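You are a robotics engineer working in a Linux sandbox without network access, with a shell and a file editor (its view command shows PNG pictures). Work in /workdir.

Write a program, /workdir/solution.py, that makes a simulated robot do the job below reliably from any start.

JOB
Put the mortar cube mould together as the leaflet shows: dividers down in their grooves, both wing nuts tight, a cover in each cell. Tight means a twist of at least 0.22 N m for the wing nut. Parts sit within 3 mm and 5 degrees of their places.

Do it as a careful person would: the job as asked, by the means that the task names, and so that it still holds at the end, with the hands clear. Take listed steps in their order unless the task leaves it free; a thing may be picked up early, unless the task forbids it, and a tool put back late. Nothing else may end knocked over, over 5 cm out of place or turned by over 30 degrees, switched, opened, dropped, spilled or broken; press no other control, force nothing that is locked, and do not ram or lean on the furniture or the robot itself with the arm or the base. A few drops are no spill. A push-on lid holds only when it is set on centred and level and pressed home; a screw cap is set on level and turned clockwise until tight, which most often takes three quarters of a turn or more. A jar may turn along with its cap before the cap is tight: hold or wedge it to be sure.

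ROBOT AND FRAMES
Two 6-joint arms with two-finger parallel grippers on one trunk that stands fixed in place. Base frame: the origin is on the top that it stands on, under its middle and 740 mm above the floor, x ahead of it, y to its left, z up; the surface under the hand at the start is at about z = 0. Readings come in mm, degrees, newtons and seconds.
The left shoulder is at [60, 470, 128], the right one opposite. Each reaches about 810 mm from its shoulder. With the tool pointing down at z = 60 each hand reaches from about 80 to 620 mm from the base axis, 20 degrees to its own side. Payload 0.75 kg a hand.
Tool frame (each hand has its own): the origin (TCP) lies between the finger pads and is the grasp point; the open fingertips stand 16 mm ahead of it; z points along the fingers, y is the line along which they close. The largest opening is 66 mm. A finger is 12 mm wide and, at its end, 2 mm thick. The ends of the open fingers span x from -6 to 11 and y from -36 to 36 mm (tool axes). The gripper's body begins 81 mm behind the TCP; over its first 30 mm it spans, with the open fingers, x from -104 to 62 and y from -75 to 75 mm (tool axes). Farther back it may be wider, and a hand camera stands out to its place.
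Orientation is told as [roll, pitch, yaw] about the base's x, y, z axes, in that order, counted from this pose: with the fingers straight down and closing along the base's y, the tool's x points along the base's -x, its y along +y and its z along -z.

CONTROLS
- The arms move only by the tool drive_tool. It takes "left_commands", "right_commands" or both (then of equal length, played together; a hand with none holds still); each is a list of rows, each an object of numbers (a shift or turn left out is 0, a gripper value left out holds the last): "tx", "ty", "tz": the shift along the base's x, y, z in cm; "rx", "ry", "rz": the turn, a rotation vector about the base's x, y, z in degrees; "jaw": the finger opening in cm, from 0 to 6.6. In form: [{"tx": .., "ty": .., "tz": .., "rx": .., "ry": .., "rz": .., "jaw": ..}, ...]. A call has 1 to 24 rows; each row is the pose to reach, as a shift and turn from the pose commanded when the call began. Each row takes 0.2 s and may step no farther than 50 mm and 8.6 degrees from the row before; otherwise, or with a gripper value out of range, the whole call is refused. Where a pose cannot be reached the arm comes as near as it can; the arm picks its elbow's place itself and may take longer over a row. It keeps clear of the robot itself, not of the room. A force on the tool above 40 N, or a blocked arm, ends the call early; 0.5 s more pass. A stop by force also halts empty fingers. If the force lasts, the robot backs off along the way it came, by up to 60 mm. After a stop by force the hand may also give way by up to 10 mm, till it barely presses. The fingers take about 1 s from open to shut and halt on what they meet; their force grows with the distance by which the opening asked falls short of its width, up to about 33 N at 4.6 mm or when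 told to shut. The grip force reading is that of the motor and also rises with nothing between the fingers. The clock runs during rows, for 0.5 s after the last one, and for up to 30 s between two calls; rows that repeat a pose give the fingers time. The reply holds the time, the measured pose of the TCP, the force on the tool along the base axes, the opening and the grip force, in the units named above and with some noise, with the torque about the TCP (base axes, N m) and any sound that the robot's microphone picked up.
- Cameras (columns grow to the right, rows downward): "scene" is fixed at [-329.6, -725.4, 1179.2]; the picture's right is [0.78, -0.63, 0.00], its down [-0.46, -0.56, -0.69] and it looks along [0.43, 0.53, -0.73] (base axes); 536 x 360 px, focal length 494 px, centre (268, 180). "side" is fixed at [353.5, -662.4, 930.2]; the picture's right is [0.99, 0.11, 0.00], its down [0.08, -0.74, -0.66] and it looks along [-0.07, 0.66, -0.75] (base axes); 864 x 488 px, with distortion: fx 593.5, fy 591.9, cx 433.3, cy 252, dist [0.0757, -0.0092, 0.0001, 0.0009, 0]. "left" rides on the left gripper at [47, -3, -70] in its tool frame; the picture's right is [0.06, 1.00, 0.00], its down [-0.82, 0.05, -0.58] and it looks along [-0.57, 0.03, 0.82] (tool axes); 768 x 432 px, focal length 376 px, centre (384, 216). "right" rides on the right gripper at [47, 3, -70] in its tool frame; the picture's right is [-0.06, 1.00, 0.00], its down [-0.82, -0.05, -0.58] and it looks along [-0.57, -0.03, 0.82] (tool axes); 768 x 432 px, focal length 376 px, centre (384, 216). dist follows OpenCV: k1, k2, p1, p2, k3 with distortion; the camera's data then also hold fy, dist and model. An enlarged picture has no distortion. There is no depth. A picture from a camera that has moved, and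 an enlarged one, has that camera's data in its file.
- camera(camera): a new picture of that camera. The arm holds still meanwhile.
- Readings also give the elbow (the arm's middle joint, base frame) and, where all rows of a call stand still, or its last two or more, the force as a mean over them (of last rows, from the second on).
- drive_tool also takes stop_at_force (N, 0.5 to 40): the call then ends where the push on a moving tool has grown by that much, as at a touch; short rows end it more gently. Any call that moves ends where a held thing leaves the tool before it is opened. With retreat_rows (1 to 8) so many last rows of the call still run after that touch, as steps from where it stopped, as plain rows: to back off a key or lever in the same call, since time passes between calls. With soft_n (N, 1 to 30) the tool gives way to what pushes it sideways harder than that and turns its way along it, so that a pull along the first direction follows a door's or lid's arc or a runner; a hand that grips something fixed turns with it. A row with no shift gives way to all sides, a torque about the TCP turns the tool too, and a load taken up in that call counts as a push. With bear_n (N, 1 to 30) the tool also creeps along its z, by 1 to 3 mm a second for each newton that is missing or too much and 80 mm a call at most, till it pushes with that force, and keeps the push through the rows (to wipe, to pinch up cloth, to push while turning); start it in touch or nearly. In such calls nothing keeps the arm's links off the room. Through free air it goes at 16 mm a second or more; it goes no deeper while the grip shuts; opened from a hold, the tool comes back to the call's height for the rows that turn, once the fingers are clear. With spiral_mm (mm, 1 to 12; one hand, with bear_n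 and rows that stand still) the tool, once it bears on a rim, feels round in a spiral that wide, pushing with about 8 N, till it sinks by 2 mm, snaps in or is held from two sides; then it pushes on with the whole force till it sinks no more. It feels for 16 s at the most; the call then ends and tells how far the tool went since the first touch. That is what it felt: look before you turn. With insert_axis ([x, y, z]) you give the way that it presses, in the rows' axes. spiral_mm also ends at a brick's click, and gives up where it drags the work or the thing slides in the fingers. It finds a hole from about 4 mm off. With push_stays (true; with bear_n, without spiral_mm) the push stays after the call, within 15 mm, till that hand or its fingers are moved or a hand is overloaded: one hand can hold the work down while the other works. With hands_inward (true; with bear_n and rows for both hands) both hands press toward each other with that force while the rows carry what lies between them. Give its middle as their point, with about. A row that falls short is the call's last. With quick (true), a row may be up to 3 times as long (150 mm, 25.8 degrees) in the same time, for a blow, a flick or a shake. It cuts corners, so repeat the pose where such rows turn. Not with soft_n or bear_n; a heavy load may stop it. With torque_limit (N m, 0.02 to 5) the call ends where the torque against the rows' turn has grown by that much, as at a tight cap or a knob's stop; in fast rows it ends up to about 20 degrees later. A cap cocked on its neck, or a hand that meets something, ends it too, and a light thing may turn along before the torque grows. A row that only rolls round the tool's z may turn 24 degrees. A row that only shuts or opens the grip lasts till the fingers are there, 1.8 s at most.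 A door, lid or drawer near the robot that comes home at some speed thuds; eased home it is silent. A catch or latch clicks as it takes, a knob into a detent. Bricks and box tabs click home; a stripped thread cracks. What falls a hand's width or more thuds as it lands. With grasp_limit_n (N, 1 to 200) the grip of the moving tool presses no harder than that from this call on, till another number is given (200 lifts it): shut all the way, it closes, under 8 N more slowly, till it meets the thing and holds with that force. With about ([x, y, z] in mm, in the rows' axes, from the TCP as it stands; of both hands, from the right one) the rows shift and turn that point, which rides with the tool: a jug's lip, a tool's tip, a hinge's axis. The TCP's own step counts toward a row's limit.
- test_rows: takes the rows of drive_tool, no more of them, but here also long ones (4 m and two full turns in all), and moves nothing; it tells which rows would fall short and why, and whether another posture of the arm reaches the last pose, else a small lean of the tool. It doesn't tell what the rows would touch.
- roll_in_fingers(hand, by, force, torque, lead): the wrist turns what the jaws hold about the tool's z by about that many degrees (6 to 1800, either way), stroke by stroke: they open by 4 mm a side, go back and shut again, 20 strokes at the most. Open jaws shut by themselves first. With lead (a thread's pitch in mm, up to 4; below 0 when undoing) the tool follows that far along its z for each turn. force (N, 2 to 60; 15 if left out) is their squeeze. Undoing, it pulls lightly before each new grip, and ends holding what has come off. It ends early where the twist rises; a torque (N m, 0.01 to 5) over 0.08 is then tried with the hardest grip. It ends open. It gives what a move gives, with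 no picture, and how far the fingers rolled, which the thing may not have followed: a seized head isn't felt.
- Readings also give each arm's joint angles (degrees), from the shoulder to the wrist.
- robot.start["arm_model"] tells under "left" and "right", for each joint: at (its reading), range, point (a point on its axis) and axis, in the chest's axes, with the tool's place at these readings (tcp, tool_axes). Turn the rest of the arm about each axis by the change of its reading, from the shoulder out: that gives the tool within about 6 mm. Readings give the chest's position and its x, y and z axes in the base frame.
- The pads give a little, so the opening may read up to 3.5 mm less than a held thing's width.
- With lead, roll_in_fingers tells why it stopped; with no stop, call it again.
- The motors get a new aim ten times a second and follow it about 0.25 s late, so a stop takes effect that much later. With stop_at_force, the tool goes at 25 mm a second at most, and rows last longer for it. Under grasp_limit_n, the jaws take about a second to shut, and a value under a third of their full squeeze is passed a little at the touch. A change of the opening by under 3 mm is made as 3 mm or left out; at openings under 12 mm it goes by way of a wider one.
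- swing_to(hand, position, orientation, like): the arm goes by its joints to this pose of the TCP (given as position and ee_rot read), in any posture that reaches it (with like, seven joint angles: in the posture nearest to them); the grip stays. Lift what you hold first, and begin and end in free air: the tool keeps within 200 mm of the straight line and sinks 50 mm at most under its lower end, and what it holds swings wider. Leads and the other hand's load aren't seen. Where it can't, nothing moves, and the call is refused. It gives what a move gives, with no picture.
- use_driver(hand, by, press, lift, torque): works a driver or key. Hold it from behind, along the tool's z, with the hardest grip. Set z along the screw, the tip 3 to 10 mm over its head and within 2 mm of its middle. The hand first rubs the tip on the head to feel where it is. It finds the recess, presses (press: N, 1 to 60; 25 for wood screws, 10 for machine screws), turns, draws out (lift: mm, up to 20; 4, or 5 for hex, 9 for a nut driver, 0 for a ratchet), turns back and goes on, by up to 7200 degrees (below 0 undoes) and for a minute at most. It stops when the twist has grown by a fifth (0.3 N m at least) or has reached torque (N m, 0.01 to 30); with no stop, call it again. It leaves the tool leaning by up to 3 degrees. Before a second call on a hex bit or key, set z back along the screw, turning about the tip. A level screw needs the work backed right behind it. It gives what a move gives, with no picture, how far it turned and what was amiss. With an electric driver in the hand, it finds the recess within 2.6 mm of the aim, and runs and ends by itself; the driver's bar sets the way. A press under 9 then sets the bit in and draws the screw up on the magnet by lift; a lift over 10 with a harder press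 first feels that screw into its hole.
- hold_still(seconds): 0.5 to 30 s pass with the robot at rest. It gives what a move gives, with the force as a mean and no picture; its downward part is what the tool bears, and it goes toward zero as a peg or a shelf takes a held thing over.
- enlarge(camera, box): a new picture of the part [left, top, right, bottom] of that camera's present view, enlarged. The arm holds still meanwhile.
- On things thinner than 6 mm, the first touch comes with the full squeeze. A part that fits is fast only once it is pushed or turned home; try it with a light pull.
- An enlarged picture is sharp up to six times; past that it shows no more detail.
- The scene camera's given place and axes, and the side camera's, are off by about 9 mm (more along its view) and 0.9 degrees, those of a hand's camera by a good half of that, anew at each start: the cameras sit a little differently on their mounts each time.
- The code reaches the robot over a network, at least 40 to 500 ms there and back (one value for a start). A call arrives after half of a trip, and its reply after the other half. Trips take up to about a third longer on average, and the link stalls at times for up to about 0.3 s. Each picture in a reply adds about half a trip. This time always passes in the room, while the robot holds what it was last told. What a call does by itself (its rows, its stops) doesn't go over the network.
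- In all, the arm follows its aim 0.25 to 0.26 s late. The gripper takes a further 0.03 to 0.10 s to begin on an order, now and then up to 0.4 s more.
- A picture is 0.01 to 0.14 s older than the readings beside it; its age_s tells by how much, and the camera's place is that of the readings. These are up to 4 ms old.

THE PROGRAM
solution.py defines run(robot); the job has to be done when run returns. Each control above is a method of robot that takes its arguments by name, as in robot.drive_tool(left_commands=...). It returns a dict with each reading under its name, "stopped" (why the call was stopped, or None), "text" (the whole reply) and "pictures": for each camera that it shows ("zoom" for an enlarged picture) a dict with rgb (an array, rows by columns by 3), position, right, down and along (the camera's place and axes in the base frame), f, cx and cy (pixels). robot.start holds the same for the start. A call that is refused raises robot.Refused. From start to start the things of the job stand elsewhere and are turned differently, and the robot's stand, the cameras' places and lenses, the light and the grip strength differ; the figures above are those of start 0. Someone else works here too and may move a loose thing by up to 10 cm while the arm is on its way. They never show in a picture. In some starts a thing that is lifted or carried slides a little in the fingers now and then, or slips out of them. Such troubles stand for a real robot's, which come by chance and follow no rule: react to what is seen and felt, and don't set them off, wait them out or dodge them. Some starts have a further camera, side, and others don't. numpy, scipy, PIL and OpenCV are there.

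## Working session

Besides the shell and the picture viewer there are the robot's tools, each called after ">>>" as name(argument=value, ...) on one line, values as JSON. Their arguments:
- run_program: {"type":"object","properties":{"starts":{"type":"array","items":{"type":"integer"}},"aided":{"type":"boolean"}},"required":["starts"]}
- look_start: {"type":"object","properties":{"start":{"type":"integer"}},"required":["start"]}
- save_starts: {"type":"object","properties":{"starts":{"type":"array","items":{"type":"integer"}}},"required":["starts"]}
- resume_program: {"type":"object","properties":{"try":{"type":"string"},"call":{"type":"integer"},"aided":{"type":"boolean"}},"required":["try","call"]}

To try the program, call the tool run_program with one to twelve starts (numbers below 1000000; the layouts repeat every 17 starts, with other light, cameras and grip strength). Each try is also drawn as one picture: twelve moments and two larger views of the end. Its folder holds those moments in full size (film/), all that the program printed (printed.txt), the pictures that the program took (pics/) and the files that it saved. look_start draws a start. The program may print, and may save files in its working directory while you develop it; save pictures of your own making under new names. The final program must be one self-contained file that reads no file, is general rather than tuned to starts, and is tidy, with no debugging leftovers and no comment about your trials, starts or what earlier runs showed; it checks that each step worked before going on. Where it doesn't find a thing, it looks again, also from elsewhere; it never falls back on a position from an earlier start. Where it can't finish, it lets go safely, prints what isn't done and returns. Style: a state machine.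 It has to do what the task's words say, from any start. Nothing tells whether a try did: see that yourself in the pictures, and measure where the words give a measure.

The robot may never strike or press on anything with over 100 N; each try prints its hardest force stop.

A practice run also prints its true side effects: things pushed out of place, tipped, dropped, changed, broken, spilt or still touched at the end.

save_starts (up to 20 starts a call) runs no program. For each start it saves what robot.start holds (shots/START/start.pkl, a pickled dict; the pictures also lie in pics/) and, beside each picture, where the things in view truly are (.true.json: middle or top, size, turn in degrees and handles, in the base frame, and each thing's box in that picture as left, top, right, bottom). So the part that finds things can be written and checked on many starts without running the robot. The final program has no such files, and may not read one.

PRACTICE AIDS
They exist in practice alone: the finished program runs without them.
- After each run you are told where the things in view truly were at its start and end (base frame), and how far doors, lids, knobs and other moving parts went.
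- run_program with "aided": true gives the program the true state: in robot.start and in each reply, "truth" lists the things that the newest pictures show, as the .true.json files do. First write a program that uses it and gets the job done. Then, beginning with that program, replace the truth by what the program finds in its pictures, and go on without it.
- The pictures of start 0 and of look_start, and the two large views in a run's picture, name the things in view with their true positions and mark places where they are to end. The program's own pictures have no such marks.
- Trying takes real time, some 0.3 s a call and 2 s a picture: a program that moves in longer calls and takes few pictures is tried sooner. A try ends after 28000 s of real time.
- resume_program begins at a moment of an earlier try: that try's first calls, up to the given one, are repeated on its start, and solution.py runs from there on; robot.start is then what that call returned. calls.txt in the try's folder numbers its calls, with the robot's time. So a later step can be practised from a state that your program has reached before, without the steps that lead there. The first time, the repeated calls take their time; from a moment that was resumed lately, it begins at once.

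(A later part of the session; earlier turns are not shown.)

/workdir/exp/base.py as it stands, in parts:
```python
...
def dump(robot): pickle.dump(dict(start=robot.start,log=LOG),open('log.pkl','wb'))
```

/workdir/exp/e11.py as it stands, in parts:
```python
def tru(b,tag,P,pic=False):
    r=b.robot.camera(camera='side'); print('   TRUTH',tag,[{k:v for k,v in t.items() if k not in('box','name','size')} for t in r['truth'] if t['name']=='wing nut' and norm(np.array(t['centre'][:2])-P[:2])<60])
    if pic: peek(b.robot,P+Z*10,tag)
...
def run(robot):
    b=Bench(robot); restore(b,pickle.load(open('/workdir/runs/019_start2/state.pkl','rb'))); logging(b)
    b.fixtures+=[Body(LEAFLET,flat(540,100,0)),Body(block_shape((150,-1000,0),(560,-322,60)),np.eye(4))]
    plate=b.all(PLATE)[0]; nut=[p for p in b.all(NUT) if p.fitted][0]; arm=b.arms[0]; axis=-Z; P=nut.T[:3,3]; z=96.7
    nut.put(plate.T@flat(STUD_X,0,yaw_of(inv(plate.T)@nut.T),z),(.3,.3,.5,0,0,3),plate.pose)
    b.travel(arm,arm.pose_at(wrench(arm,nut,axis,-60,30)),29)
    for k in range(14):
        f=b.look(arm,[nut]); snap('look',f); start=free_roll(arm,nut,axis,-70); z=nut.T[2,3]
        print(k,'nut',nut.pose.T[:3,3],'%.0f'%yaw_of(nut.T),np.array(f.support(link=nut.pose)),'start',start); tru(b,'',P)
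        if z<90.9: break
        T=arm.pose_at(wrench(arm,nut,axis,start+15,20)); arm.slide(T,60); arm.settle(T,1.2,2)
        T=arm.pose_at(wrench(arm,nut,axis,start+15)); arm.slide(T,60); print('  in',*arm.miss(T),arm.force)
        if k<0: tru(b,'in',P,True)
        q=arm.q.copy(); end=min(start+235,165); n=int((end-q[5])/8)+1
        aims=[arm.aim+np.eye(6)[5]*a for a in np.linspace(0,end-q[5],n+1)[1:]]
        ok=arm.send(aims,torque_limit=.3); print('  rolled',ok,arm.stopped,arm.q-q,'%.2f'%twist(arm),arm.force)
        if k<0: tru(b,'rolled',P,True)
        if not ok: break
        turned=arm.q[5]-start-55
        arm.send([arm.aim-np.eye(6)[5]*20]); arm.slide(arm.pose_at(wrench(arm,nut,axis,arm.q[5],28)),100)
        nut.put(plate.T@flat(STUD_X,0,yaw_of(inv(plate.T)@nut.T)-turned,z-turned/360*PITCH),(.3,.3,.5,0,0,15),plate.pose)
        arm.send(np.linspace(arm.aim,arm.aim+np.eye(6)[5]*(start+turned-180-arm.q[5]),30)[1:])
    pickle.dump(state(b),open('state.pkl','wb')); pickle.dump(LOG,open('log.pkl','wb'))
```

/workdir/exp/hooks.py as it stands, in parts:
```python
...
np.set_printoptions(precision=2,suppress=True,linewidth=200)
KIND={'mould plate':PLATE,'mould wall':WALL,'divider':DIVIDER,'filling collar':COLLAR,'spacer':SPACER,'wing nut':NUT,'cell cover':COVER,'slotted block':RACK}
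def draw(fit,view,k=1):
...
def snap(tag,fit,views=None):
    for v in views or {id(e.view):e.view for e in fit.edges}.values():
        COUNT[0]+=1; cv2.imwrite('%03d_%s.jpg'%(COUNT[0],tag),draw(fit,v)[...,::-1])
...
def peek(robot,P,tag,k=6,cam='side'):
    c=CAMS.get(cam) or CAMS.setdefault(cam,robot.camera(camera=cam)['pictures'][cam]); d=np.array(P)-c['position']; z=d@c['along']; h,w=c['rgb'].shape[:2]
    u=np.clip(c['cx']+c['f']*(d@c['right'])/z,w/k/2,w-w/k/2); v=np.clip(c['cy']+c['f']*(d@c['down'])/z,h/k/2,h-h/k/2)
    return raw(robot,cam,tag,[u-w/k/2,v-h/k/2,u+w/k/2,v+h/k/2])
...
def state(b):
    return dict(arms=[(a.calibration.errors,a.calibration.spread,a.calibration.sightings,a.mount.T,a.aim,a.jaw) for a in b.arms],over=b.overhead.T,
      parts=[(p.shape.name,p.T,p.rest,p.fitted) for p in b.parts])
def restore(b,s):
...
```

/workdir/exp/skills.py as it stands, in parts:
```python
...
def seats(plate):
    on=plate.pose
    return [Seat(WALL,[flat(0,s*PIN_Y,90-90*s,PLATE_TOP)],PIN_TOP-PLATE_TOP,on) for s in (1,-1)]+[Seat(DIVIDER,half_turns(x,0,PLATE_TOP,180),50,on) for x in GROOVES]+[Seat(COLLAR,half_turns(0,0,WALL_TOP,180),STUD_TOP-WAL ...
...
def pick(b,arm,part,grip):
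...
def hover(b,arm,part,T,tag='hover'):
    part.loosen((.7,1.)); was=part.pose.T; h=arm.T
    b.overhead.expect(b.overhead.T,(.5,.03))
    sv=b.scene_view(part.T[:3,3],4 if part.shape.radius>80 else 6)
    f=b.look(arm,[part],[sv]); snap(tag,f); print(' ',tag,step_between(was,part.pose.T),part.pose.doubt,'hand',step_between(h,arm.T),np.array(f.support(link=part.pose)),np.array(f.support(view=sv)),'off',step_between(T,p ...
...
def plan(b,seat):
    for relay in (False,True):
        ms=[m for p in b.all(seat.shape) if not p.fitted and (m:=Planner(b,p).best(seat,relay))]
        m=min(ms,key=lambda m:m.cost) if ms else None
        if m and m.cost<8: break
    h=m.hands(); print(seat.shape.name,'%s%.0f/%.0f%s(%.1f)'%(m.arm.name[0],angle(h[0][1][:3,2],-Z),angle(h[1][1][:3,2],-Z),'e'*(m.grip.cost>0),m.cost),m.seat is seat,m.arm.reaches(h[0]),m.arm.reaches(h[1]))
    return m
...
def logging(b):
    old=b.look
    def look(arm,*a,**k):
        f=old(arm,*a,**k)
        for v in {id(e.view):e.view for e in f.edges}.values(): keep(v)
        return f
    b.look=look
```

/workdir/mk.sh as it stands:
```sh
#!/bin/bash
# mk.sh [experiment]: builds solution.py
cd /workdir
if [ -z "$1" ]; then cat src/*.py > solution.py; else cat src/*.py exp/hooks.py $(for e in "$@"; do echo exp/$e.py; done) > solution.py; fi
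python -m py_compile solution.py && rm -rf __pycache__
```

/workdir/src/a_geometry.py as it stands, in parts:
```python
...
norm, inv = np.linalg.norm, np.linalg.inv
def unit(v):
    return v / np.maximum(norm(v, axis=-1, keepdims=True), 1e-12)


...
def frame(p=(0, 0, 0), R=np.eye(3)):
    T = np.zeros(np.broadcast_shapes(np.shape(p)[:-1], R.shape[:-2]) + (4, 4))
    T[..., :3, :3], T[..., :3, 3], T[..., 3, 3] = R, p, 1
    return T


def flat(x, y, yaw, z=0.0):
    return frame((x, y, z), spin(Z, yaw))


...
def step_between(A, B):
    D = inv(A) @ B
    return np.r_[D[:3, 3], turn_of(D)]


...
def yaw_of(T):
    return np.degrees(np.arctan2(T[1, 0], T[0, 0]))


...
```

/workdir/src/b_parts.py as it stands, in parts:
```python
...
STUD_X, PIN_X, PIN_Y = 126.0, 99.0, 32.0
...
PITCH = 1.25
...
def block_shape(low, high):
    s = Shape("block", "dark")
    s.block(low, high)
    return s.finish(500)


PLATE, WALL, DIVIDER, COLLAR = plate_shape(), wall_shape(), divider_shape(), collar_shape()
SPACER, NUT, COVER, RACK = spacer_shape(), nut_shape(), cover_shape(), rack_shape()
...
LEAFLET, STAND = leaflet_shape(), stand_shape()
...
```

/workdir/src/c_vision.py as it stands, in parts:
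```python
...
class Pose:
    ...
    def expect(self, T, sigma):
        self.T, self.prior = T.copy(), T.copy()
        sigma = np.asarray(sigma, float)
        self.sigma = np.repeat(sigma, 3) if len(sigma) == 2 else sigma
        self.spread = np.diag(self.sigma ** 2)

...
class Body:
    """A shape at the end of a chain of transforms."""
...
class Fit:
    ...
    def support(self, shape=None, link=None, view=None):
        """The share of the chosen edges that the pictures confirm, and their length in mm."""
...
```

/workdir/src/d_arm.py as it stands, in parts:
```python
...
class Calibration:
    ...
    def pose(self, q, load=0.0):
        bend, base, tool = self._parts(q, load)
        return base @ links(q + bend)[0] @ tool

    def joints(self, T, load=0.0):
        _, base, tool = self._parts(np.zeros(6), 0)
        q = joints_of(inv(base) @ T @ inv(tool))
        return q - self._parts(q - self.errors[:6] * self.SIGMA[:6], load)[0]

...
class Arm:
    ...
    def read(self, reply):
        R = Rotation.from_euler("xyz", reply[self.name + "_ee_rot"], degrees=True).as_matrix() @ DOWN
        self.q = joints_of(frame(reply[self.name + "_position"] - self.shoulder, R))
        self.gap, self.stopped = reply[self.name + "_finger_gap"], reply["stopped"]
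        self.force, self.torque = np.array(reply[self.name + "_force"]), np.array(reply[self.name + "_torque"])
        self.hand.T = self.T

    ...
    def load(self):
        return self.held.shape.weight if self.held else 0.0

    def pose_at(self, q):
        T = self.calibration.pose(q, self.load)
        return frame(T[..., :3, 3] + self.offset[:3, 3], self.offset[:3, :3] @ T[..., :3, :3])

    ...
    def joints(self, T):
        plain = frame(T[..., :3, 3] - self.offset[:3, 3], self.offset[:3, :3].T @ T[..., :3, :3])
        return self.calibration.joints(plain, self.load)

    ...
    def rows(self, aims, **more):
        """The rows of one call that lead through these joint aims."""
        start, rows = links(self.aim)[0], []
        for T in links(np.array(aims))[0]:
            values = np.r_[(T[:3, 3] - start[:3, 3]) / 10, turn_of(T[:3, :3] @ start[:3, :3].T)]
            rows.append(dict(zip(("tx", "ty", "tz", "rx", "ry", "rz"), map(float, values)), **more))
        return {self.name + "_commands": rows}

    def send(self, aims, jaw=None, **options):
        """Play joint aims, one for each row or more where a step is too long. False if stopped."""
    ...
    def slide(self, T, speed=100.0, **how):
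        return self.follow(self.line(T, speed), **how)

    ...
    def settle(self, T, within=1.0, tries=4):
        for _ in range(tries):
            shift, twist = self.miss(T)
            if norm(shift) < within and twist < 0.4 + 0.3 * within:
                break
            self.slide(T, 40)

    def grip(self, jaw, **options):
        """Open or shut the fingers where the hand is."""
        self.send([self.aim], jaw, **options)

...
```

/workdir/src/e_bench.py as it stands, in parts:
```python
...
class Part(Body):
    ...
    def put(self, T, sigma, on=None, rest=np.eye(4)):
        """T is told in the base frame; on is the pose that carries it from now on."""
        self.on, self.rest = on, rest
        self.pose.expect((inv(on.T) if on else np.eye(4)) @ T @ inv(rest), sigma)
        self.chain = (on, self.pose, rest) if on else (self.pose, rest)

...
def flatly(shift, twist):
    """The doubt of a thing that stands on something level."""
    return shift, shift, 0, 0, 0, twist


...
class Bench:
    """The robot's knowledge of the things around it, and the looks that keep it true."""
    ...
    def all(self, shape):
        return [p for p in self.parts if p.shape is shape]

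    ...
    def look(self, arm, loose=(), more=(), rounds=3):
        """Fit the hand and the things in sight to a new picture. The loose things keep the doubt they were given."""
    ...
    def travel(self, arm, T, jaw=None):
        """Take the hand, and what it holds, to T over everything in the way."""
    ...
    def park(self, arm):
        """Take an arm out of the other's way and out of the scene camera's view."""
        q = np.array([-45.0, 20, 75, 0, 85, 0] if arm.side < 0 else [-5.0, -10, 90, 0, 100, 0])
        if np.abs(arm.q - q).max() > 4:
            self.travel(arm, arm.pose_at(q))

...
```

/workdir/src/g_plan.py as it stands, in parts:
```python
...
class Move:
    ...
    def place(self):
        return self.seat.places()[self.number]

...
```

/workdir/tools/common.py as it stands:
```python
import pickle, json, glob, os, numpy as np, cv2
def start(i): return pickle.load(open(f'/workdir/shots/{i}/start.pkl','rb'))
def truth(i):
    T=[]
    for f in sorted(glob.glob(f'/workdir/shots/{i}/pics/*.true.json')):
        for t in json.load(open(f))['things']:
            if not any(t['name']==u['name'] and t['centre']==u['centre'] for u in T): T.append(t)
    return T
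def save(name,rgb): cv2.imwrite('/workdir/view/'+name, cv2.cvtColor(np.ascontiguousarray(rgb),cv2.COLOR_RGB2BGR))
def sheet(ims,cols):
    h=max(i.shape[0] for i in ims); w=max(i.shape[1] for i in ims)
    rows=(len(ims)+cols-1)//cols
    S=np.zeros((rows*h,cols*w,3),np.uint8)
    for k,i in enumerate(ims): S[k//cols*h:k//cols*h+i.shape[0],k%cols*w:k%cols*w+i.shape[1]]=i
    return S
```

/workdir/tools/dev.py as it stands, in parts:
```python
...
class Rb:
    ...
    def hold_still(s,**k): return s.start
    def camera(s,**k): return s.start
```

View /workdir/view/a.png

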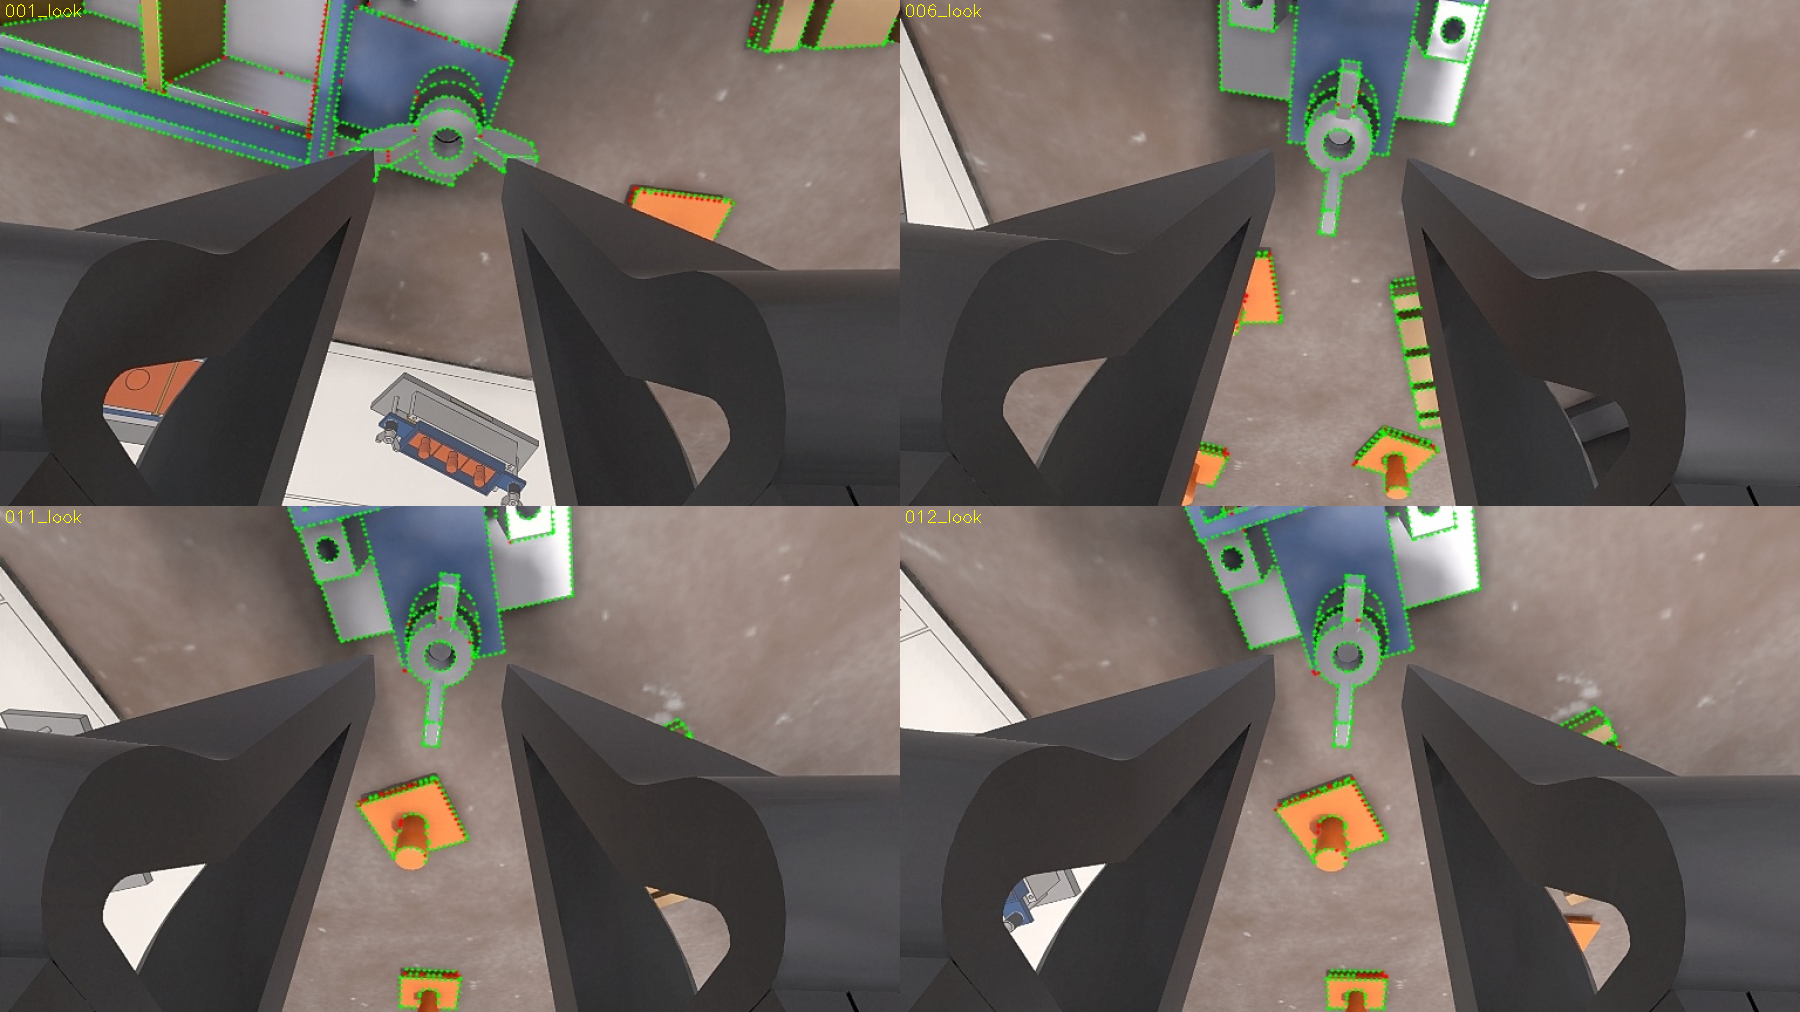

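```bash
cd /workdir; tail -42 runs/021_start2/calls.txt | tr '\n' ';'; cat > exp/e12.py <<'E'
def tru(b,tag,P,pic=False):
    r=b.robot.camera(camera='side'); print('   TRUTH',tag,[(t['name'][:3],t['centre'][2],t['yaw']) for t in r['truth'] if t['name'] in('wing nut','spacer','filling collar','mould plate')])
    if pic: peek(b.robot,P+Z*10,tag)
def wrench(arm,nut,axis,roll,lift=0):
    R=np.c_[np.cross(unit(np.cross(axis,X)),axis),unit(np.cross(axis,X)),axis]
    q=arm.joints(frame(nut.T[:3,3]+Z*(17+lift)-8*axis,R)); q[5]=roll; return q
def free_roll(arm,nut,axis,near):
    rolls=np.arange(near-90,near+90,2.); q=np.tile(wrench(arm,nut,axis,0),(len(rolls),1)); q[:,5]=rolls
    return rolls[np.argmin(np.abs(arm.pose_at(q)[:,:3,1]@nut.T[:3,0]))]
def twist(arm): return arm.torque@arm.T[:3,2]
E6=np.eye(6)[5]
def firm(b):
    for p in b.parts:
        if p.fitted and p.shape is not NUT:
            T=p.pose.T; z={WALL:14,DIVIDER:14,COLLAR:64,SPACER:70}[p.shape]; p.pose.expect(flat(T[0,3],T[1,3],yaw_of(T),z),flatly(.2,.2))
def engage(b,arm,nut,axis):
    plate=b.all(PLATE)[0]
    b.travel(arm,arm.pose_at(wrench(arm,nut,axis,free_roll(arm,nut,axis,-70)+15,28)),29)
    f=b.look(arm,[nut]); snap('look',f); start=free_roll(arm,nut,axis,-70)
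    print('nut',nut.pose.T[:3,3],'%.0f'%yaw_of(nut.T),np.array(f.support(link=nut.pose)),'start',start)
    T=arm.pose_at(wrench(arm,nut,axis,start+15,20)); arm.slide(T,60); arm.settle(T,1.2,2)
    T=arm.pose_at(wrench(arm,nut,axis,start+15)); arm.slide(T,60); return start
def leave(b,arm,nut,axis,start):
    turned=max(arm.q[5]-start-55,0); z=nut.T[2,3]; plate=b.all(PLATE)[0]
    arm.send([arm.aim-E6*20]); arm.slide(arm.pose_at(wrench(arm,nut,axis,arm.q[5],28)),100)
    nut.put(plate.T@flat(np.sign(nut.pose.T[0,3])*STUD_X,0,yaw_of(inv(plate.T)@nut.T)-turned,z-turned/360*PITCH),(.1,.1,.3,0,0,15),plate.pose)
def stroke(b,arm,nut,axis,by=180):
    start=engage(b,arm,nut,axis); q=arm.q.copy(); end=min(start+55+by,165); n=int((end-q[5])/8)+1
    ok=arm.send([arm.aim+E6*a for a in np.linspace(0,end-q[5],n+1)[1:]],torque_limit=.3); print('  rolled',ok,arm.stopped,'%.2f'%twist(arm))
    leave(b,arm,nut,axis,start); return ok
def run(robot):
    b=Bench(robot); aims=[a.aim for a in b.arms]; restore(b,pickle.load(open('/workdir/runs/019_start2/state.pkl','rb'))); logging(b); firm(b)
    b.arms[0].aim=aims[0]; b.arms[0].jaw=29
    b.fixtures+=[Body(LEAFLET,flat(540,100,0)),Body(block_shape((150,-1000,0),(560,-322,60)),np.eye(4))]
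    plate=b.all(PLATE)[0]; A=[p for p in b.all(NUT) if p.fitted][0]; axis=-Z
    A.put(plate.T@flat(STUD_X,0,73-88,90.7),(.1,.1,.3,0,0,3),plate.pose); tru(b,'',None)
    S=seats(plate); seat=S[10]
    m=plan(b,seat); arm,nut=m.arm,m.part; pick(b,arm,nut,m.grip); P=m.place[:3,3]
    hand=lambda z,a=0:m.place@flat(0,0,a,z+1)@inv(inv(arm.T)@nut.T)
    off=lambda:step_between(m.place@frame(Z),nut.T)
    b.travel(arm,hand(12)); hover(b,arm,nut,m.place); arm.slide(hand(4),20); arm.settle(hand(4),.7,2); hover(b,arm,nut,m.place)
    arm.slide(hand(-4),15,relax=False,free=False); print(off(),arm.force,arm.torque); tru(b,'on',P)
    arm.slide(hand(off()[2]),15,free=False); arm.grip(m.grip.opening); arm.held=None; nut.put(nut.T,(1.5,3),seat.on); tru(b,'open',P,True)
    arm.slide(arm.T@frame(-Z*45),60); f=b.look(arm,[nut]); snap('after',f); print(off(),f.support(link=nut.pose)); tru(b,'left',P,True); nut.fitted=True
    pickle.dump(state(b),open('state0.pkl','wb'))
    nut.put(plate.T@flat(-STUD_X,0,yaw_of(inv(plate.T)@nut.T),nut.T[2,3]),(.1,.1,.3,0,0,3),plate.pose)
    for k in range(9):
        if not stroke(b,arm,nut,axis): break
        tru(b,'',P)
    pickle.dump(state(b),open('state.pkl','wb')); pickle.dump(LOG,open('log.pkl','wb'))
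E
./mk.sh skills e12
```

```text
481 835.9 s drive_tool;482 838.2 s drive_tool;483 843.8 s drive_tool;484 845.3 s drive_tool;485 846.6 s drive_tool;486 848.3 s drive_tool;487 853.8 s drive_tool;488 855.5 s drive_tool;489 855.7 s camera;490 856.3 s camera;491 859.0 s drive_tool;492 860.5 s drive_tool;493 862.9 s drive_tool;494 868.4 s drive_tool;495 869.9 s drive_tool;496 871.2 s drive_tool;497 872.9 s drive_tool;498 878.5 s drive_tool;499 880.2 s drive_tool;500 880.4 s camera;501 881.0 s camera;502 883.6 s drive_tool;503 886.0 s drive_tool;504 891.5 s drive_tool;505 893.0 s drive_tool;506 894.3 s drive_tool;507 896.0 s drive_tool;508 901.5 s drive_tool;509 903.3 s drive_tool;510 903.5 s camera;511 904.1 s camera;512 906.7 s drive_tool;513 908.2 s drive_tool;514 910.6 s drive_tool;515 916.1 s drive_tool;516 917.6 s drive_tool;517 919.1 s drive_tool;518 920.8 s drive_tool;519 926.3 s drive_tool;520 928.0 s drive_tool;521 928.2 s camera;522 928.8 s camera;
```

>>> resume_program(try="021_start2", call=499, aided=true)

```text
start 2: the program ran to its end; ended at 962 s after 49 calls; force stops 0; side effects: none; picture: runs/022_start2/film.png
truly, at the start (base frame, mm): mould plate middle [345.0, 42.0, 49.0], turned 88.0 degrees; mould wall middle [493.0, 240.0, 25.0], turned -100.0 degrees; mould wall middle [475.0, -25.0, 25.0], turned 87.0 degrees; divider middle [231.0, 402.0, 31.0], turned -71.0 degrees; divider middle [243.0, 368.0, 31.0], turned -71.0 degrees; divider middle [255.0, 334.0, 31.0], turned -71.0 degrees; divider middle [267.0, 300.0, 31.0], turned -71.0 degrees; filling collar middle [391.0, -209.0, 10.0], turned 169.0 degrees; spacer middle [230.0, 215.0, 10.0], turned 120.0 degrees; spacer middle [186.0, -112.0, 10.0], turned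 -54.0 degrees; cell cover middle [403.0, 310.0, 20.0], turned 8.0 degrees; cell cover middle [269.0, 485.0, 20.0], turned -111.0 degrees; cell cover middle [448.0, 521.0, 20.0], turned -17.0 degrees; wing nut middle [242.0, -32.0, 9.0], turned -150.0 degrees; wing nut middle [189.0, 114.0, 9.0], turned 159.0 degrees; pier brick middle [438.0, -359.0, 17.0], turned 93.0 degrees
truly, at the end (base frame, mm): mould plate middle [345.0, 42.0, 49.0], turned 88.0 degrees; mould wall middle [313.0, 43.0, 39.0], turned 88.0 degrees; mould wall middle [377.0, 41.0, 39.0], turned -92.0 degrees; divider middle [348.0, 126.0, 39.0], turned -92.0 degrees; divider middle [346.0, 70.0, 39.0], turned -92.0 degrees; divider middle [344.0, 14.0, 39.0], turned 88.0 degrees; divider middle [343.0, -42.0, 39.0], turned 88.0 degrees; filling collar middle [345.0, 41.0, 74.0], turned 88.0 degrees; spacer middle [349.0, 167.0, 80.0], turned 149.0 degrees; spacer middle [341.0, -85.0, 80.0], turned -90.0 degrees; cell cover middle [403.0, 310.0, 20.0], turned 8.0 degrees; cell cover middle [269.0, 485.0, 20.0], turned -111.0 degrees; cell cover middle [448.0, 521.0, 20.0], turned -17.0 degrees; wing nut middle [341.0, -84.0, 109.0], turned -7.0 degrees; wing nut middle [349.0, 168.0, 103.0], turned 73.0 degrees; keystone middle [474.0, -780.0, 36.0], turned -95.0 degrees
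   TRUTH  [('mou', 49.0, 88.0), ('fil', 74.0, 89.0), ('spa', 80.0, 149.0), ('spa', 80.0, -90.0), ('win', 9.0, -150.0), ('win', 103.0, 73.0)]
wing nut l30/60(5.5) True False False
 look [0.17 0.   0.1  0.   0.31 0.  ] [  0.83 237.51]
 at [1.2  0.72 0.04] 0.3768238236028553
 gap 43.0 miss [ 0.98  1.01 -0.29] 0.37361705609152346
 F [ 3.3 -8.7 -1.4]
 held [-0.37  0.39  0.35  0.5   1.24 -0.92] [0.07 0.26 0.05 0.38 0.17 1.2 ] [  0.87 193.34] gap 43.0
  hover [-0.01 -0.64 -0.16 -0.46  0.06  0.29] [0.06 0.23 0.05 0.26 0.15 0.35] hand [ 1.57  1.08 -0.52 -0.04 -0.39 -0.16] [  0.9  401.17] [   0.85 1719.26] off [-0.8   0.43 14.02 -0.7  -0.11  0.25]
  hover [-0.11  0.31  0.1  -0.14  0.33  0.22] [0.06 0.21 0.05 0.26 0.15 0.34] hand [-0.1   0.08  0.33  0.    0.33 -0.1 ] [  0.9  405.29] [   0.86 1695.46] off [0.8  0.47 5.54 0.22 0.15 0.34]
[ 0.21 -0.2  -0.59 -0.19  0.17  0.17] [ 3.2 -0.6  7.3] [ 0.26  0.16 -0.18]
   TRUTH on [('mou', 49.0, 88.0), ('fil', 74.0, 89.0), ('spa', 80.0, 149.0), ('spa', 80.0, -90.0), ('win', 109.0, -17.0), ('win', 103.0, 73.0)]
   TRUTH open [('mou', 49.0, 88.0), ('fil', 74.0, 89.0), ('spa', 80.0, 149.0), ('spa', 80.0, -90.0), ('win', 109.0, -17.0), ('win', 103.0, 73.0)]
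[-0.04  0.39 -0.37 -0.87  0.09  0.67] (0.8729870650812428, 242.9465174926983)
   TRUTH left [('mou', 49.0, 88.0), ('fil', 74.0, 89.0), ('spa', 80.0, 149.0), ('spa', 80.0, -90.0), ('win', 109.0, -17.0), ('win', 103.0, 73.0)]
nut [-126.04   -0.01   96.94] -16 [  0.91 121.56] start -48.0
  rolled False stopped in row 20 (left hand): the torque grew by the amount asked; the commanded pose is now the measured one 0.06
```

```bash
cd /workdir; tail -18 runs/022_start2/calls.txt | tr '\n' ';'; python - <<'E'
s=open('exp/e12.py').read()
s=s[:s.index('def run(robot)')]
s+='''def setup(robot,f):
    b=Bench(robot); restore(b,pickle.load(open(f,'rb'))); logging(b); firm(b)
    b.fixtures+=[Body(LEAFLET,flat(540,100,0)),Body(block_shape((150,-1000,0),(560,-322,60)),np.eye(4))]
    plate=b.all(PLATE)[0]; A,B=sorted(b.all(NUT),key=lambda p:-p.pose.T[0,3])
    for nut in (A,B): nut.put(plate.T@flat(np.sign(nut.pose.T[0,3])*STUD_X,0,yaw_of(inv(plate.T)@nut.T),nut.T[2,3]),(.1,.1,.3,0,0,3),plate.pose)
    return b,A,B
'''
open('exp/wr.py','w').write(s)
open('exp/e13.py','w').write('''def run(robot):
    b,A,B=setup(robot,'/workdir/runs/022_start2/state0.pkl'); b.park(b.arms[0])
    for k in range(10):
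        if not stroke(b,b.arms[1],B,-Z): break
        tru(b,'',None)
    pickle.dump(state(b),open('state.pkl','wb')); pickle.dump(LOG,open('log.pkl','wb'))
''')
E
./mk.sh skills wr e13
```

```text
531 929.8 s drive_tool;532 930.0 s camera;533 930.4 s camera;534 930.7 s enlarge;535 933.5 s drive_tool;536 933.8 s camera;537 934.2 s camera;538 934.5 s enlarge;539 940.2 s drive_tool;540 942.8 s drive_tool;541 943.0 s camera;542 944.9 s drive_tool;543 947.2 s drive_tool;544 949.5 s drive_tool;545 952.0 s drive_tool;546 957.5 s drive_tool;547 959.0 s drive_tool;548 961.7 s drive_tool;
```

>>> resume_program(try="022_start2", call=538, aided=true)

```text
start 2: the program ran to its end; ended at 1204 s after 122 calls; force stops 0; side effects: none; picture: runs/023_start2/film.png
truly, at the start (base frame, mm): mould plate middle [345.0, 42.0, 49.0], turned 88.0 degrees; mould wall middle [493.0, 240.0, 25.0], turned -100.0 degrees; mould wall middle [475.0, -25.0, 25.0], turned 87.0 degrees; divider middle [231.0, 402.0, 31.0], turned -71.0 degrees; divider middle [243.0, 368.0, 31.0], turned -71.0 degrees; divider middle [255.0, 334.0, 31.0], turned -71.0 degrees; divider middle [267.0, 300.0, 31.0], turned -71.0 degrees; filling collar middle [391.0, -209.0, 10.0], turned 169.0 degrees; spacer middle [230.0, 215.0, 10.0], turned 120.0 degrees; spacer middle [186.0, -112.0, 10.0], turned -54.0 degrees; cell cover middle [403.0, 310.0, 20.0], turned 8.0 degrees; cell cover middle [269.0, 485.0, 20.0], turned -111.0 degrees; cell cover middle [448.0, 521.0, 20.0], turned -17.0 degrees; wing nut middle [242.0, -32.0, 9.0], turned -150.0 degrees; wing nut middle [189.0, 114.0, 9.0], turned 159.0 degrees; pier brick middle [438.0, -359.0, 17.0], turned 93.0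 degrees
truly, at the end (base frame, mm): mould plate middle [345.0, 42.0, 49.0], turned 88.0 degrees; mould wall middle [313.0, 43.0, 39.0], turned 88.0 degrees; mould wall middle [377.0, 41.0, 39.0], turned -92.0 degrees; divider middle [348.0, 126.0, 39.0], turned -92.0 degrees; divider middle [346.0, 70.0, 39.0], turned -92.0 degrees; divider middle [344.0, 14.0, 39.0], turned 88.0 degrees; divider middle [343.0, -42.0, 39.0], turned 88.0 degrees; filling collar middle [345.0, 43.0, 74.0], turned 89.0 degrees; spacer middle [348.0, 168.0, 80.0], turned 149.0 degrees; spacer middle [341.0, -84.0, 80.0], turned -90.0 degrees; cell cover middle [403.0, 310.0, 20.0], turned 8.0 degrees; cell cover middle [269.0, 485.0, 20.0], turned -111.0 degrees; cell cover middle [448.0, 521.0, 20.0], turned -17.0 degrees; wing nut middle [341.0, -84.0, 102.0], turned -68.0 degrees; wing nut middle [349.0, 168.0, 103.0], turned 73.0 degrees; arch brick middle [257.0, -340.0, 28.0], turned -84.0 degrees
nut [-126.04   -0.05   96.52] -17 [  0.92 232.47] start -112.0
  rolled True None -0.13
   TRUTH  [('mou', 49.0, 88.0), ('fil', 74.0, 89.0), ('spa', 80.0, 149.0), ('spa', 80.0, -90.0), ('win', 108.0, 158.0), ('win', 103.0, 73.0)]
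nut [-126.     -0.04   96.09] 157 [  0.87 233.42] start -108.0
  rolled True None -0.09
   TRUTH  [('mou', 49.0, 88.0), ('fil', 74.0, 89.0), ('spa', 80.0, 149.0), ('spa', 80.0, -90.0), ('win', 108.0, -27.0), ('win', 103.0, 73.0)]
nut [-125.99    0.01   95.63] -28 [  0.89 231.16] start -102.0
  rolled True None -0.13
   TRUTH  [('mou', 49.0, 88.0), ('fil', 74.0, 89.0), ('spa', 80.0, 149.0), ('spa', 80.0, -90.0), ('win', 107.0, 146.0), ('win', 103.0, 73.0)]
nut [-125.99   -0.03   95.21] 145 [  0.91 232.82] start -96.0
  rolled True None -0.10
   TRUTH  [('mou', 49.0, 88.0), ('fil', 74.0, 89.0), ('spa', 80.0, 149.0), ('spa', 80.0, -90.0), ('win', 106.0, -41.0), ('win', 103.0, 73.0)]
nut [-126.     -0.01   94.8 ] -41 [  0.9  232.86] start -88.0
  rolled True None -0.08
   TRUTH  [('mou', 49.0, 88.0), ('fil', 74.0, 89.0), ('spa', 80.0, 149.0), ('spa', 80.0, -90.0), ('win', 106.0, 132.0), ('win', 103.0, 73.0)]
nut [-126.06   -0.03   94.1 ] 132 [  0.9  229.72] start -82.0
  rolled True None -0.04
   TRUTH  [('mou', 49.0, 88.0), ('fil', 74.0, 89.0), ('spa', 80.0, 149.0), ('spa', 80.0, -90.0), ('win', 105.0, -56.0), ('win', 103.0, 73.0)]
nut [-126.03   -0.02   93.53] -56 [  0.88 231.42] start -74.0
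  rolled True None -0.14
   TRUTH  [('mou', 49.0, 88.0), ('fil', 74.0, 89.0), ('spa', 80.0, 149.0), ('spa', 80.0, -90.0), ('win', 104.0, 113.0), ('win', 103.0, 73.0)]
nut [-126.01   -0.05   93.01] 113 [  0.86 198.74] start -62.0
  rolled True None -0.08
   TRUTH  [('mou', 49.0, 88.0), ('fil', 74.0, 89.0), ('spa', 80.0, 149.0), ('spa', 80.0, -90.0), ('win', 104.0, -71.0), ('win', 103.0, 73.0)]
nut [-125.97   -0.07   92.52] -71 [  0.87 206.46] start -60.0
  rolled True None -0.07
   TRUTH  [('mou', 49.0, 88.0), ('fil', 74.0, 89.0), ('spa', 80.0, 149.0), ('spa', 80.0, -90.0), ('win', 103.0, 109.0), ('win', 103.0, 73.0)]
nut [-125.98    0.01   91.98] 109 [  0.89 229.58] start -58.0
  rolled True None -0.12
   TRUTH  [('mou', 49.0, 88.0), ('fil', 74.0, 89.0), ('spa', 80.0, 149.0), ('spa', 80.0, -90.0), ('win', 102.0, -68.0), ('win', 103.0, 73.0)]
```

```bash
cd /workdir; tail -2 runs/023_start2/calls.txt; cat > exp/e14.py <<'E'
def creep(b,arm,nut,limit,most=200):
    start=engage(b,arm,nut,-Z); q=arm.q.copy(); out=''
    arm.send([arm.aim+E6*a for a in (8,16,24,30)])
    while arm.q[5]<min(start+55+most,165):
        arm.send([arm.aim+E6*4]); r=b.robot.hold_still(seconds=.5); arm.read(r); out+=' %.0f/%.1f:%.2f'%(arm.q[5]-start-55,arm.aim[5]-arm.q[5],twist(arm))
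        if 'sound' in r['text'] or 'crack' in r['text']: print(r['text'])
        if twist(arm)<-limit: break
    print(out,arm.force); tru(b,'',None)
    leave(b,arm,nut,-Z,start)
def run(robot):
    b,A,B=setup(robot,'/workdir/runs/023_start2/state.pkl'); L,R=b.arms
    creep(b,R,B,.45); b.park(R)
    creep(b,L,A,.45); creep(b,L,A,.45); b.park(L)
    creep(b,R,B,.45)
    pickle.dump(state(b),open('state.pkl','wb')); pickle.dump(LOG,open('log.pkl','wb'))
E
./mk.sh skills wr e14
```

```text
659 1203.3 s drive_tool
660 1203.5 s camera
```

>>> resume_program(try="023_start2", call=660, aided=true)

```text
start 2: the program ran to its end; ended at 1548 s after 285 calls; force stops 0; side effects: none; picture: runs/024_start2/film.png
truly, at the start (base frame, mm): mould plate middle [345.0, 42.0, 49.0], turned 88.0 degrees; mould wall middle [493.0, 240.0, 25.0], turned -100.0 degrees; mould wall middle [475.0, -25.0, 25.0], turned 87.0 degrees; divider middle [231.0, 402.0, 31.0], turned -71.0 degrees; divider middle [243.0, 368.0, 31.0], turned -71.0 degrees; divider middle [255.0, 334.0, 31.0], turned -71.0 degrees; divider middle [267.0, 300.0, 31.0], turned -71.0 degrees; filling collar middle [391.0, -209.0, 10.0], turned 169.0 degrees; spacer middle [230.0, 215.0, 10.0], turned 120.0 degrees; spacer middle [186.0, -112.0, 10.0], turned -54.0 degrees; cell cover middle [403.0, 310.0, 20.0], turned 8.0 degrees; cell cover middle [269.0, 485.0, 20.0], turned -111.0 degrees; cell cover middle [448.0, 521.0, 20.0], turned -17.0 degrees; wing nut middle [242.0, -32.0, 9.0], turned -150.0 degrees; wing nut middle [189.0, 114.0, 9.0], turned 159.0 degrees; pier brick middle [438.0, -359.0, 17.0], turned 93.0 degrees
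truly, at the end (base frame, mm): mould plate middle [345.0, 42.0, 49.0], turned 88.0 degrees; mould wall middle [313.0, 43.0, 39.0], turned 88.0 degrees; mould wall middle [377.0, 41.0, 39.0], turned -92.0 degrees; divider middle [348.0, 126.0, 39.0], turned -92.0 degrees; divider middle [346.0, 70.0, 39.0], turned -92.0 degrees; divider middle [344.0, 14.0, 39.0], turned 88.0 degrees; divider middle [343.0, -42.0, 39.0], turned 88.0 degrees; filling collar middle [345.0, 43.0, 74.0], turned 88.0 degrees; spacer middle [349.0, 168.0, 80.0], turned 148.0 degrees; spacer middle [341.0, -84.0, 80.0], turned -91.0 degrees; cell cover middle [403.0, 310.0, 20.0], turned 8.0 degrees; cell cover middle [269.0, 485.0, 20.0], turned -111.0 degrees; cell cover middle [448.0, 521.0, 20.0], turned -17.0 degrees; wing nut middle [341.0, -84.0, 102.0], turned 112.0 degrees; wing nut middle [349.0, 168.0, 102.0], turned 177.0 degrees; arch brick middle [257.0, -340.0, 28.0], turned -84.0 degrees
nut [-125.93   -0.03   91.4 ] -68 [  0.88 229.32] start -62.0
 -6/0.4:-0.07 -2/0.2:-0.04 2/0.4:-0.07 5/0.6:-0.13 9/0.7:-0.11 14/0.4:-0.08 18/0.3:-0.09 22/0.4:-0.11 26/0.4:-0.04 29/0.6:-0.07 33/0.5:-0.10 37/0.5:-0.13 42/0.5:-0.07 46/0.5:-0.11 50/0.4:-0.07 54/0.3:-0.10 58/0.4:-0.14 62/0.4:-0.14 65/0.6:-0.03 70/0.4:-0.13 74/0.3:-0.06 78/0.2:-0.04 82/0.5:-0.10 86/0.5:-0.05 90/0.4:-0.08 93/0.5:-0.13 98/0.4:-0.07 102/0.5:-0.08 106/0.5:-0.05 110/0.3:-0.09 114/0.5:-0.13 118/0.3:-0.15 121/0.6:-0.11 125/0.5:-0.04 130/0.5:-0.12 133/0.5:-0.11 137/0.6:-0.14 141/0.7:-0.08 145/0.8:-0.13 149/0.6:-0.07 154/0.4:-0.06 157/0.5:-0.14 162/0.4:-0.06 166/0.3:-0.01 169/0.7:-0.12 173/0.8:-0.11 [-0.1 -0.3  1.5]
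   TRUTH  [('mou', 49.0, 88.0), ('fil', 74.0, 89.0), ('spa', 81.0, 149.0), ('spa', 80.0, -91.0), ('win', 102.0, 115.0), ('win', 103.0, 73.0)]
nut [126.14   0.14  90.74] 73 [  0.88 236.62] start -122.0
 -7/0.1:-0.07 -3/0.1:-0.07 1/0.2:-0.06 5/0.6:-0.11 10/-0.0:-0.04 13/0.5:-0.11 17/0.0:-0.08 21/0.6:-0.07 25/0.2:-0.10 29/0.3:-0.08 33/0.6:-0.11 37/0.5:-0.13 41/0.2:-0.16 45/0.2:-0.10 49/0.4:-0.12 53/0.7:-0.12 57/0.5:-0.12 61/0.5:-0.09 65/0.5:-0.16 69/0.5:-0.11 73/0.5:-0.11 77/0.8:-0.08 81/0.2:-0.09 85/0.6:-0.14 89/0.7:-0.13 93/0.6:-0.11 97/0.6:-0.15 101/0.3:-0.10 105/0.6:-0.08 109/0.3:-0.09 113/0.5:-0.09 117/0.4:-0.10 121/0.2:-0.11 125/0.3:-0.10 129/0.6:-0.11 133/0.2:-0.11 137/0.3:-0.13 141/0.3:-0.09 145/0.3:-0.09 149/0.3:-0.04 153/0.3:-0.10 157/0.4:-0.10 161/0.4:-0.10 165/0.2:-0.11 169/0.4:-0.16 173/0.5:-0.09 177/0.2:-0.07 181/0.5:-0.16 185/0.2:-0.13 189/0.3:-0.14 193/0.2:-0.10 197/0.4:-0.12 201/0.1:-0.15 [ 0.8 -3.5  2.5]
   TRUTH  [('mou', 49.0, 88.0), ('fil', 74.0, 88.0), ('spa', 80.0, 148.0), ('spa', 80.0, -91.0), ('win', 102.0, 115.0), ('win', 102.0, -130.0)]
nut [126.17   0.26  89.96] -130 [  0.89 236.15] start -98.0
 -7/0.7:-0.07 -3/0.6:-0.09 1/0.8:-0.16 5/0.8:-0.12 9/0.6:-0.14 13/0.8:-0.18 17/0.8:-0.17 21/1.0:-0.21 25/0.9:-0.22 29/1.0:-0.26 33/1.2:-0.23 37/1.4:-0.32 41/1.3:-0.35 45/1.5:-0.34 48/1.7:-0.40 52/1.8:-0.48 [ 4.3 -6.6  2.7]
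   TRUTH  [('mou', 49.0, 88.0), ('fil', 74.0, 88.0), ('spa', 80.0, 148.0), ('spa', 80.0, -91.0), ('win', 102.0, 115.0), ('win', 102.0, 177.0)]
nut [-125.99   -0.03   90.6 ] 115 [  0.9  230.81] start -66.0
 -6/0.4:-0.02 -3/0.5:-0.08 1/1.2:-0.26 4/1.9:-0.52 [-0.9 -5.2 -4.9]
   TRUTH  [('mou', 49.0, 88.0), ('fil', 74.0, 88.0), ('spa', 80.0, 148.0), ('spa', 80.0, -91.0), ('win', 102.0, 113.0), ('win', 102.0, 177.0)]
```

```bash
cd /workdir; tail -1 runs/024_start2/calls.txt; cat > exp/e15.py <<'E'
def creep(b,arm,nut,limit,most=200):
    start=engage(b,arm,nut,-Z); q=arm.q.copy(); out=''
    arm.send([arm.aim+E6*a for a in (8,16,24,30)])
    while arm.q[5]<min(start+55+most,165):
        r=b.robot.drive_tool(**arm.rows([arm.aim+E6*4])); arm.aim=arm.aim+E6*4; t=r['text']; r=b.robot.hold_still(seconds=.5); arm.read(r); t+=r['text']; out+=' %.0f/%.1f:%.2f'%(arm.q[5]-start-55,arm.aim[5]-arm.q[5],twist(arm))
        if 'sound' in t or 'crack' in t or 'microphone' in t: print(t); break
        if twist(arm)<-limit: break
    print(out,arm.force,arm.gap); tru(b,'',None); print(r['text'])
    leave(b,arm,nut,-Z,start)
def run(robot):
    b,A,B=setup(robot,'/workdir/runs/024_start2/state.pkl'); L,R=b.arms
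    creep(b,R,B,1.2)
E
./mk.sh skills wr e15
```

```text
945 1547.8 s drive_tool
```

>>> resume_program(try="024_start2", call=945, aided=true)

```text
start 2: the program ran to its end; ended at 1591 s after 39 calls; force stops 0; side effects: none; picture: runs/025_start2/film.png
truly, at the start (base frame, mm): mould plate middle [345.0, 42.0, 49.0], turned 88.0 degrees; mould wall middle [493.0, 240.0, 25.0], turned -100.0 degrees; mould wall middle [475.0, -25.0, 25.0], turned 87.0 degrees; divider middle [231.0, 402.0, 31.0], turned -71.0 degrees; divider middle [243.0, 368.0, 31.0], turned -71.0 degrees; divider middle [255.0, 334.0, 31.0], turned -71.0 degrees; divider middle [267.0, 300.0, 31.0], turned -71.0 degrees; filling collar middle [391.0, -209.0, 10.0], turned 169.0 degrees; spacer middle [230.0, 215.0, 10.0], turned 120.0 degrees; spacer middle [186.0, -112.0, 10.0], turned -54.0 degrees; cell cover middle [403.0, 310.0, 20.0], turned 8.0 degrees; cell cover middle [269.0, 485.0, 20.0], turned -111.0 degrees; cell cover middle [448.0, 521.0, 20.0], turned -17.0 degrees; wing nut middle [242.0, -32.0, 9.0], turned -150.0 degrees; wing nut middle [189.0, 114.0, 9.0], turned 159.0 degrees; pier brick middle [438.0, -359.0, 17.0], turned 93.0 degrees
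truly, at the end (base frame, mm): mould plate middle [345.0, 42.0, 49.0], turned 88.0 degrees; mould wall middle [313.0, 43.0, 39.0], turned 88.0 degrees; mould wall middle [377.0, 41.0, 39.0], turned -92.0 degrees; divider middle [348.0, 126.0, 39.0], turned -92.0 degrees; divider middle [346.0, 70.0, 39.0], turned -92.0 degrees; divider middle [344.0, 14.0, 39.0], turned 88.0 degrees; divider middle [343.0, -42.0, 39.0], turned 88.0 degrees; filling collar middle [345.0, 43.0, 74.0], turned 88.0 degrees; spacer middle [349.0, 168.0, 80.0], turned 148.0 degrees; spacer middle [341.0, -84.0, 80.0], turned -92.0 degrees; cell cover middle [403.0, 310.0, 20.0], turned 8.0 degrees; cell cover middle [269.0, 485.0, 20.0], turned -111.0 degrees; cell cover middle [448.0, 521.0, 20.0], turned -17.0 degrees; wing nut middle [341.0, -84.0, 102.0], turned 78.0 degrees; wing nut middle [349.0, 168.0, 102.0], turned 177.0 degrees; arch brick middle [257.0, -340.0, 28.0], turned -84.0 degrees
nut [-125.94    0.05   90.43] 112 [  0.91 234.43] start -62.0
 -6/0.0:-0.00 -3/0.6:-0.11 1/1.5:-0.38 4/2.4:-0.56 7/2.5:-0.66 11/3.0:-0.70 15/3.3:-0.79 18/3.5:-0.93 22/3.8:-0.94 26/3.8:-0.98 30/4.2:-1.07 33/4.6:-1.18 37/4.7:-1.33 [8.  6.8 3.6] 32.2
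   TRUTH  [('mou', 49.0, 88.0), ('fil', 74.0, 88.0), ('spa', 80.0, 148.0), ('spa', 80.0, -92.0), ('win', 102.0, 78.0), ('win', 102.0, 177.0)]
time_s: 1587.7
left_position: [361.8, 442.7, 287.9]
left_ee_rot: [-0.3, -0.3, -5.1]
left_force: [1.3, -0.9, -0.5]
left_mean force: [0.21, -0.3, 0.13]
left_torque: [0.01, 0.03, 0.0]
left_finger_gap: 29.0
left_gripper_force: 0.1
left_joint angles: [5.0, -9.9, 0.0, 89.6, 0.3, 100.1, -0.1]
left_elbow: [67.1, 469.0, 433.9]
right_position: [341.7, -86.9, 119.3]
right_ee_rot: [2.6, 1.3, 21.6]
right_force: [8.0, 6.8, 3.6]
right_mean force: [7.37, 6.27, 3.34]
right_torque: [-0.62, 0.22, 1.32]
right_finger_gap: 32.2
right_gripper_force: 9.2
right_joint angles: [52.5, 24.9, 0.0, 76.0, 2.9, 79.0, 30.3]
right_elbow: [170.0, -326.9, 374.9]
chest position: [-0.1, 0.1, 128.1]
chest axes: [[1.0, 0.0, 0.0], [0.0, 1.0, 0.0], [0.0, 0.0, 1.0]]
```

```bash
cd /workdir
cd tools; python - <<'E'
from common import *
ims=[start(i)['pictures']['scene']['rgb'] for i in range(12)]
save('a.png',sheet(ims,3))
E
```

```text
(no output)
```

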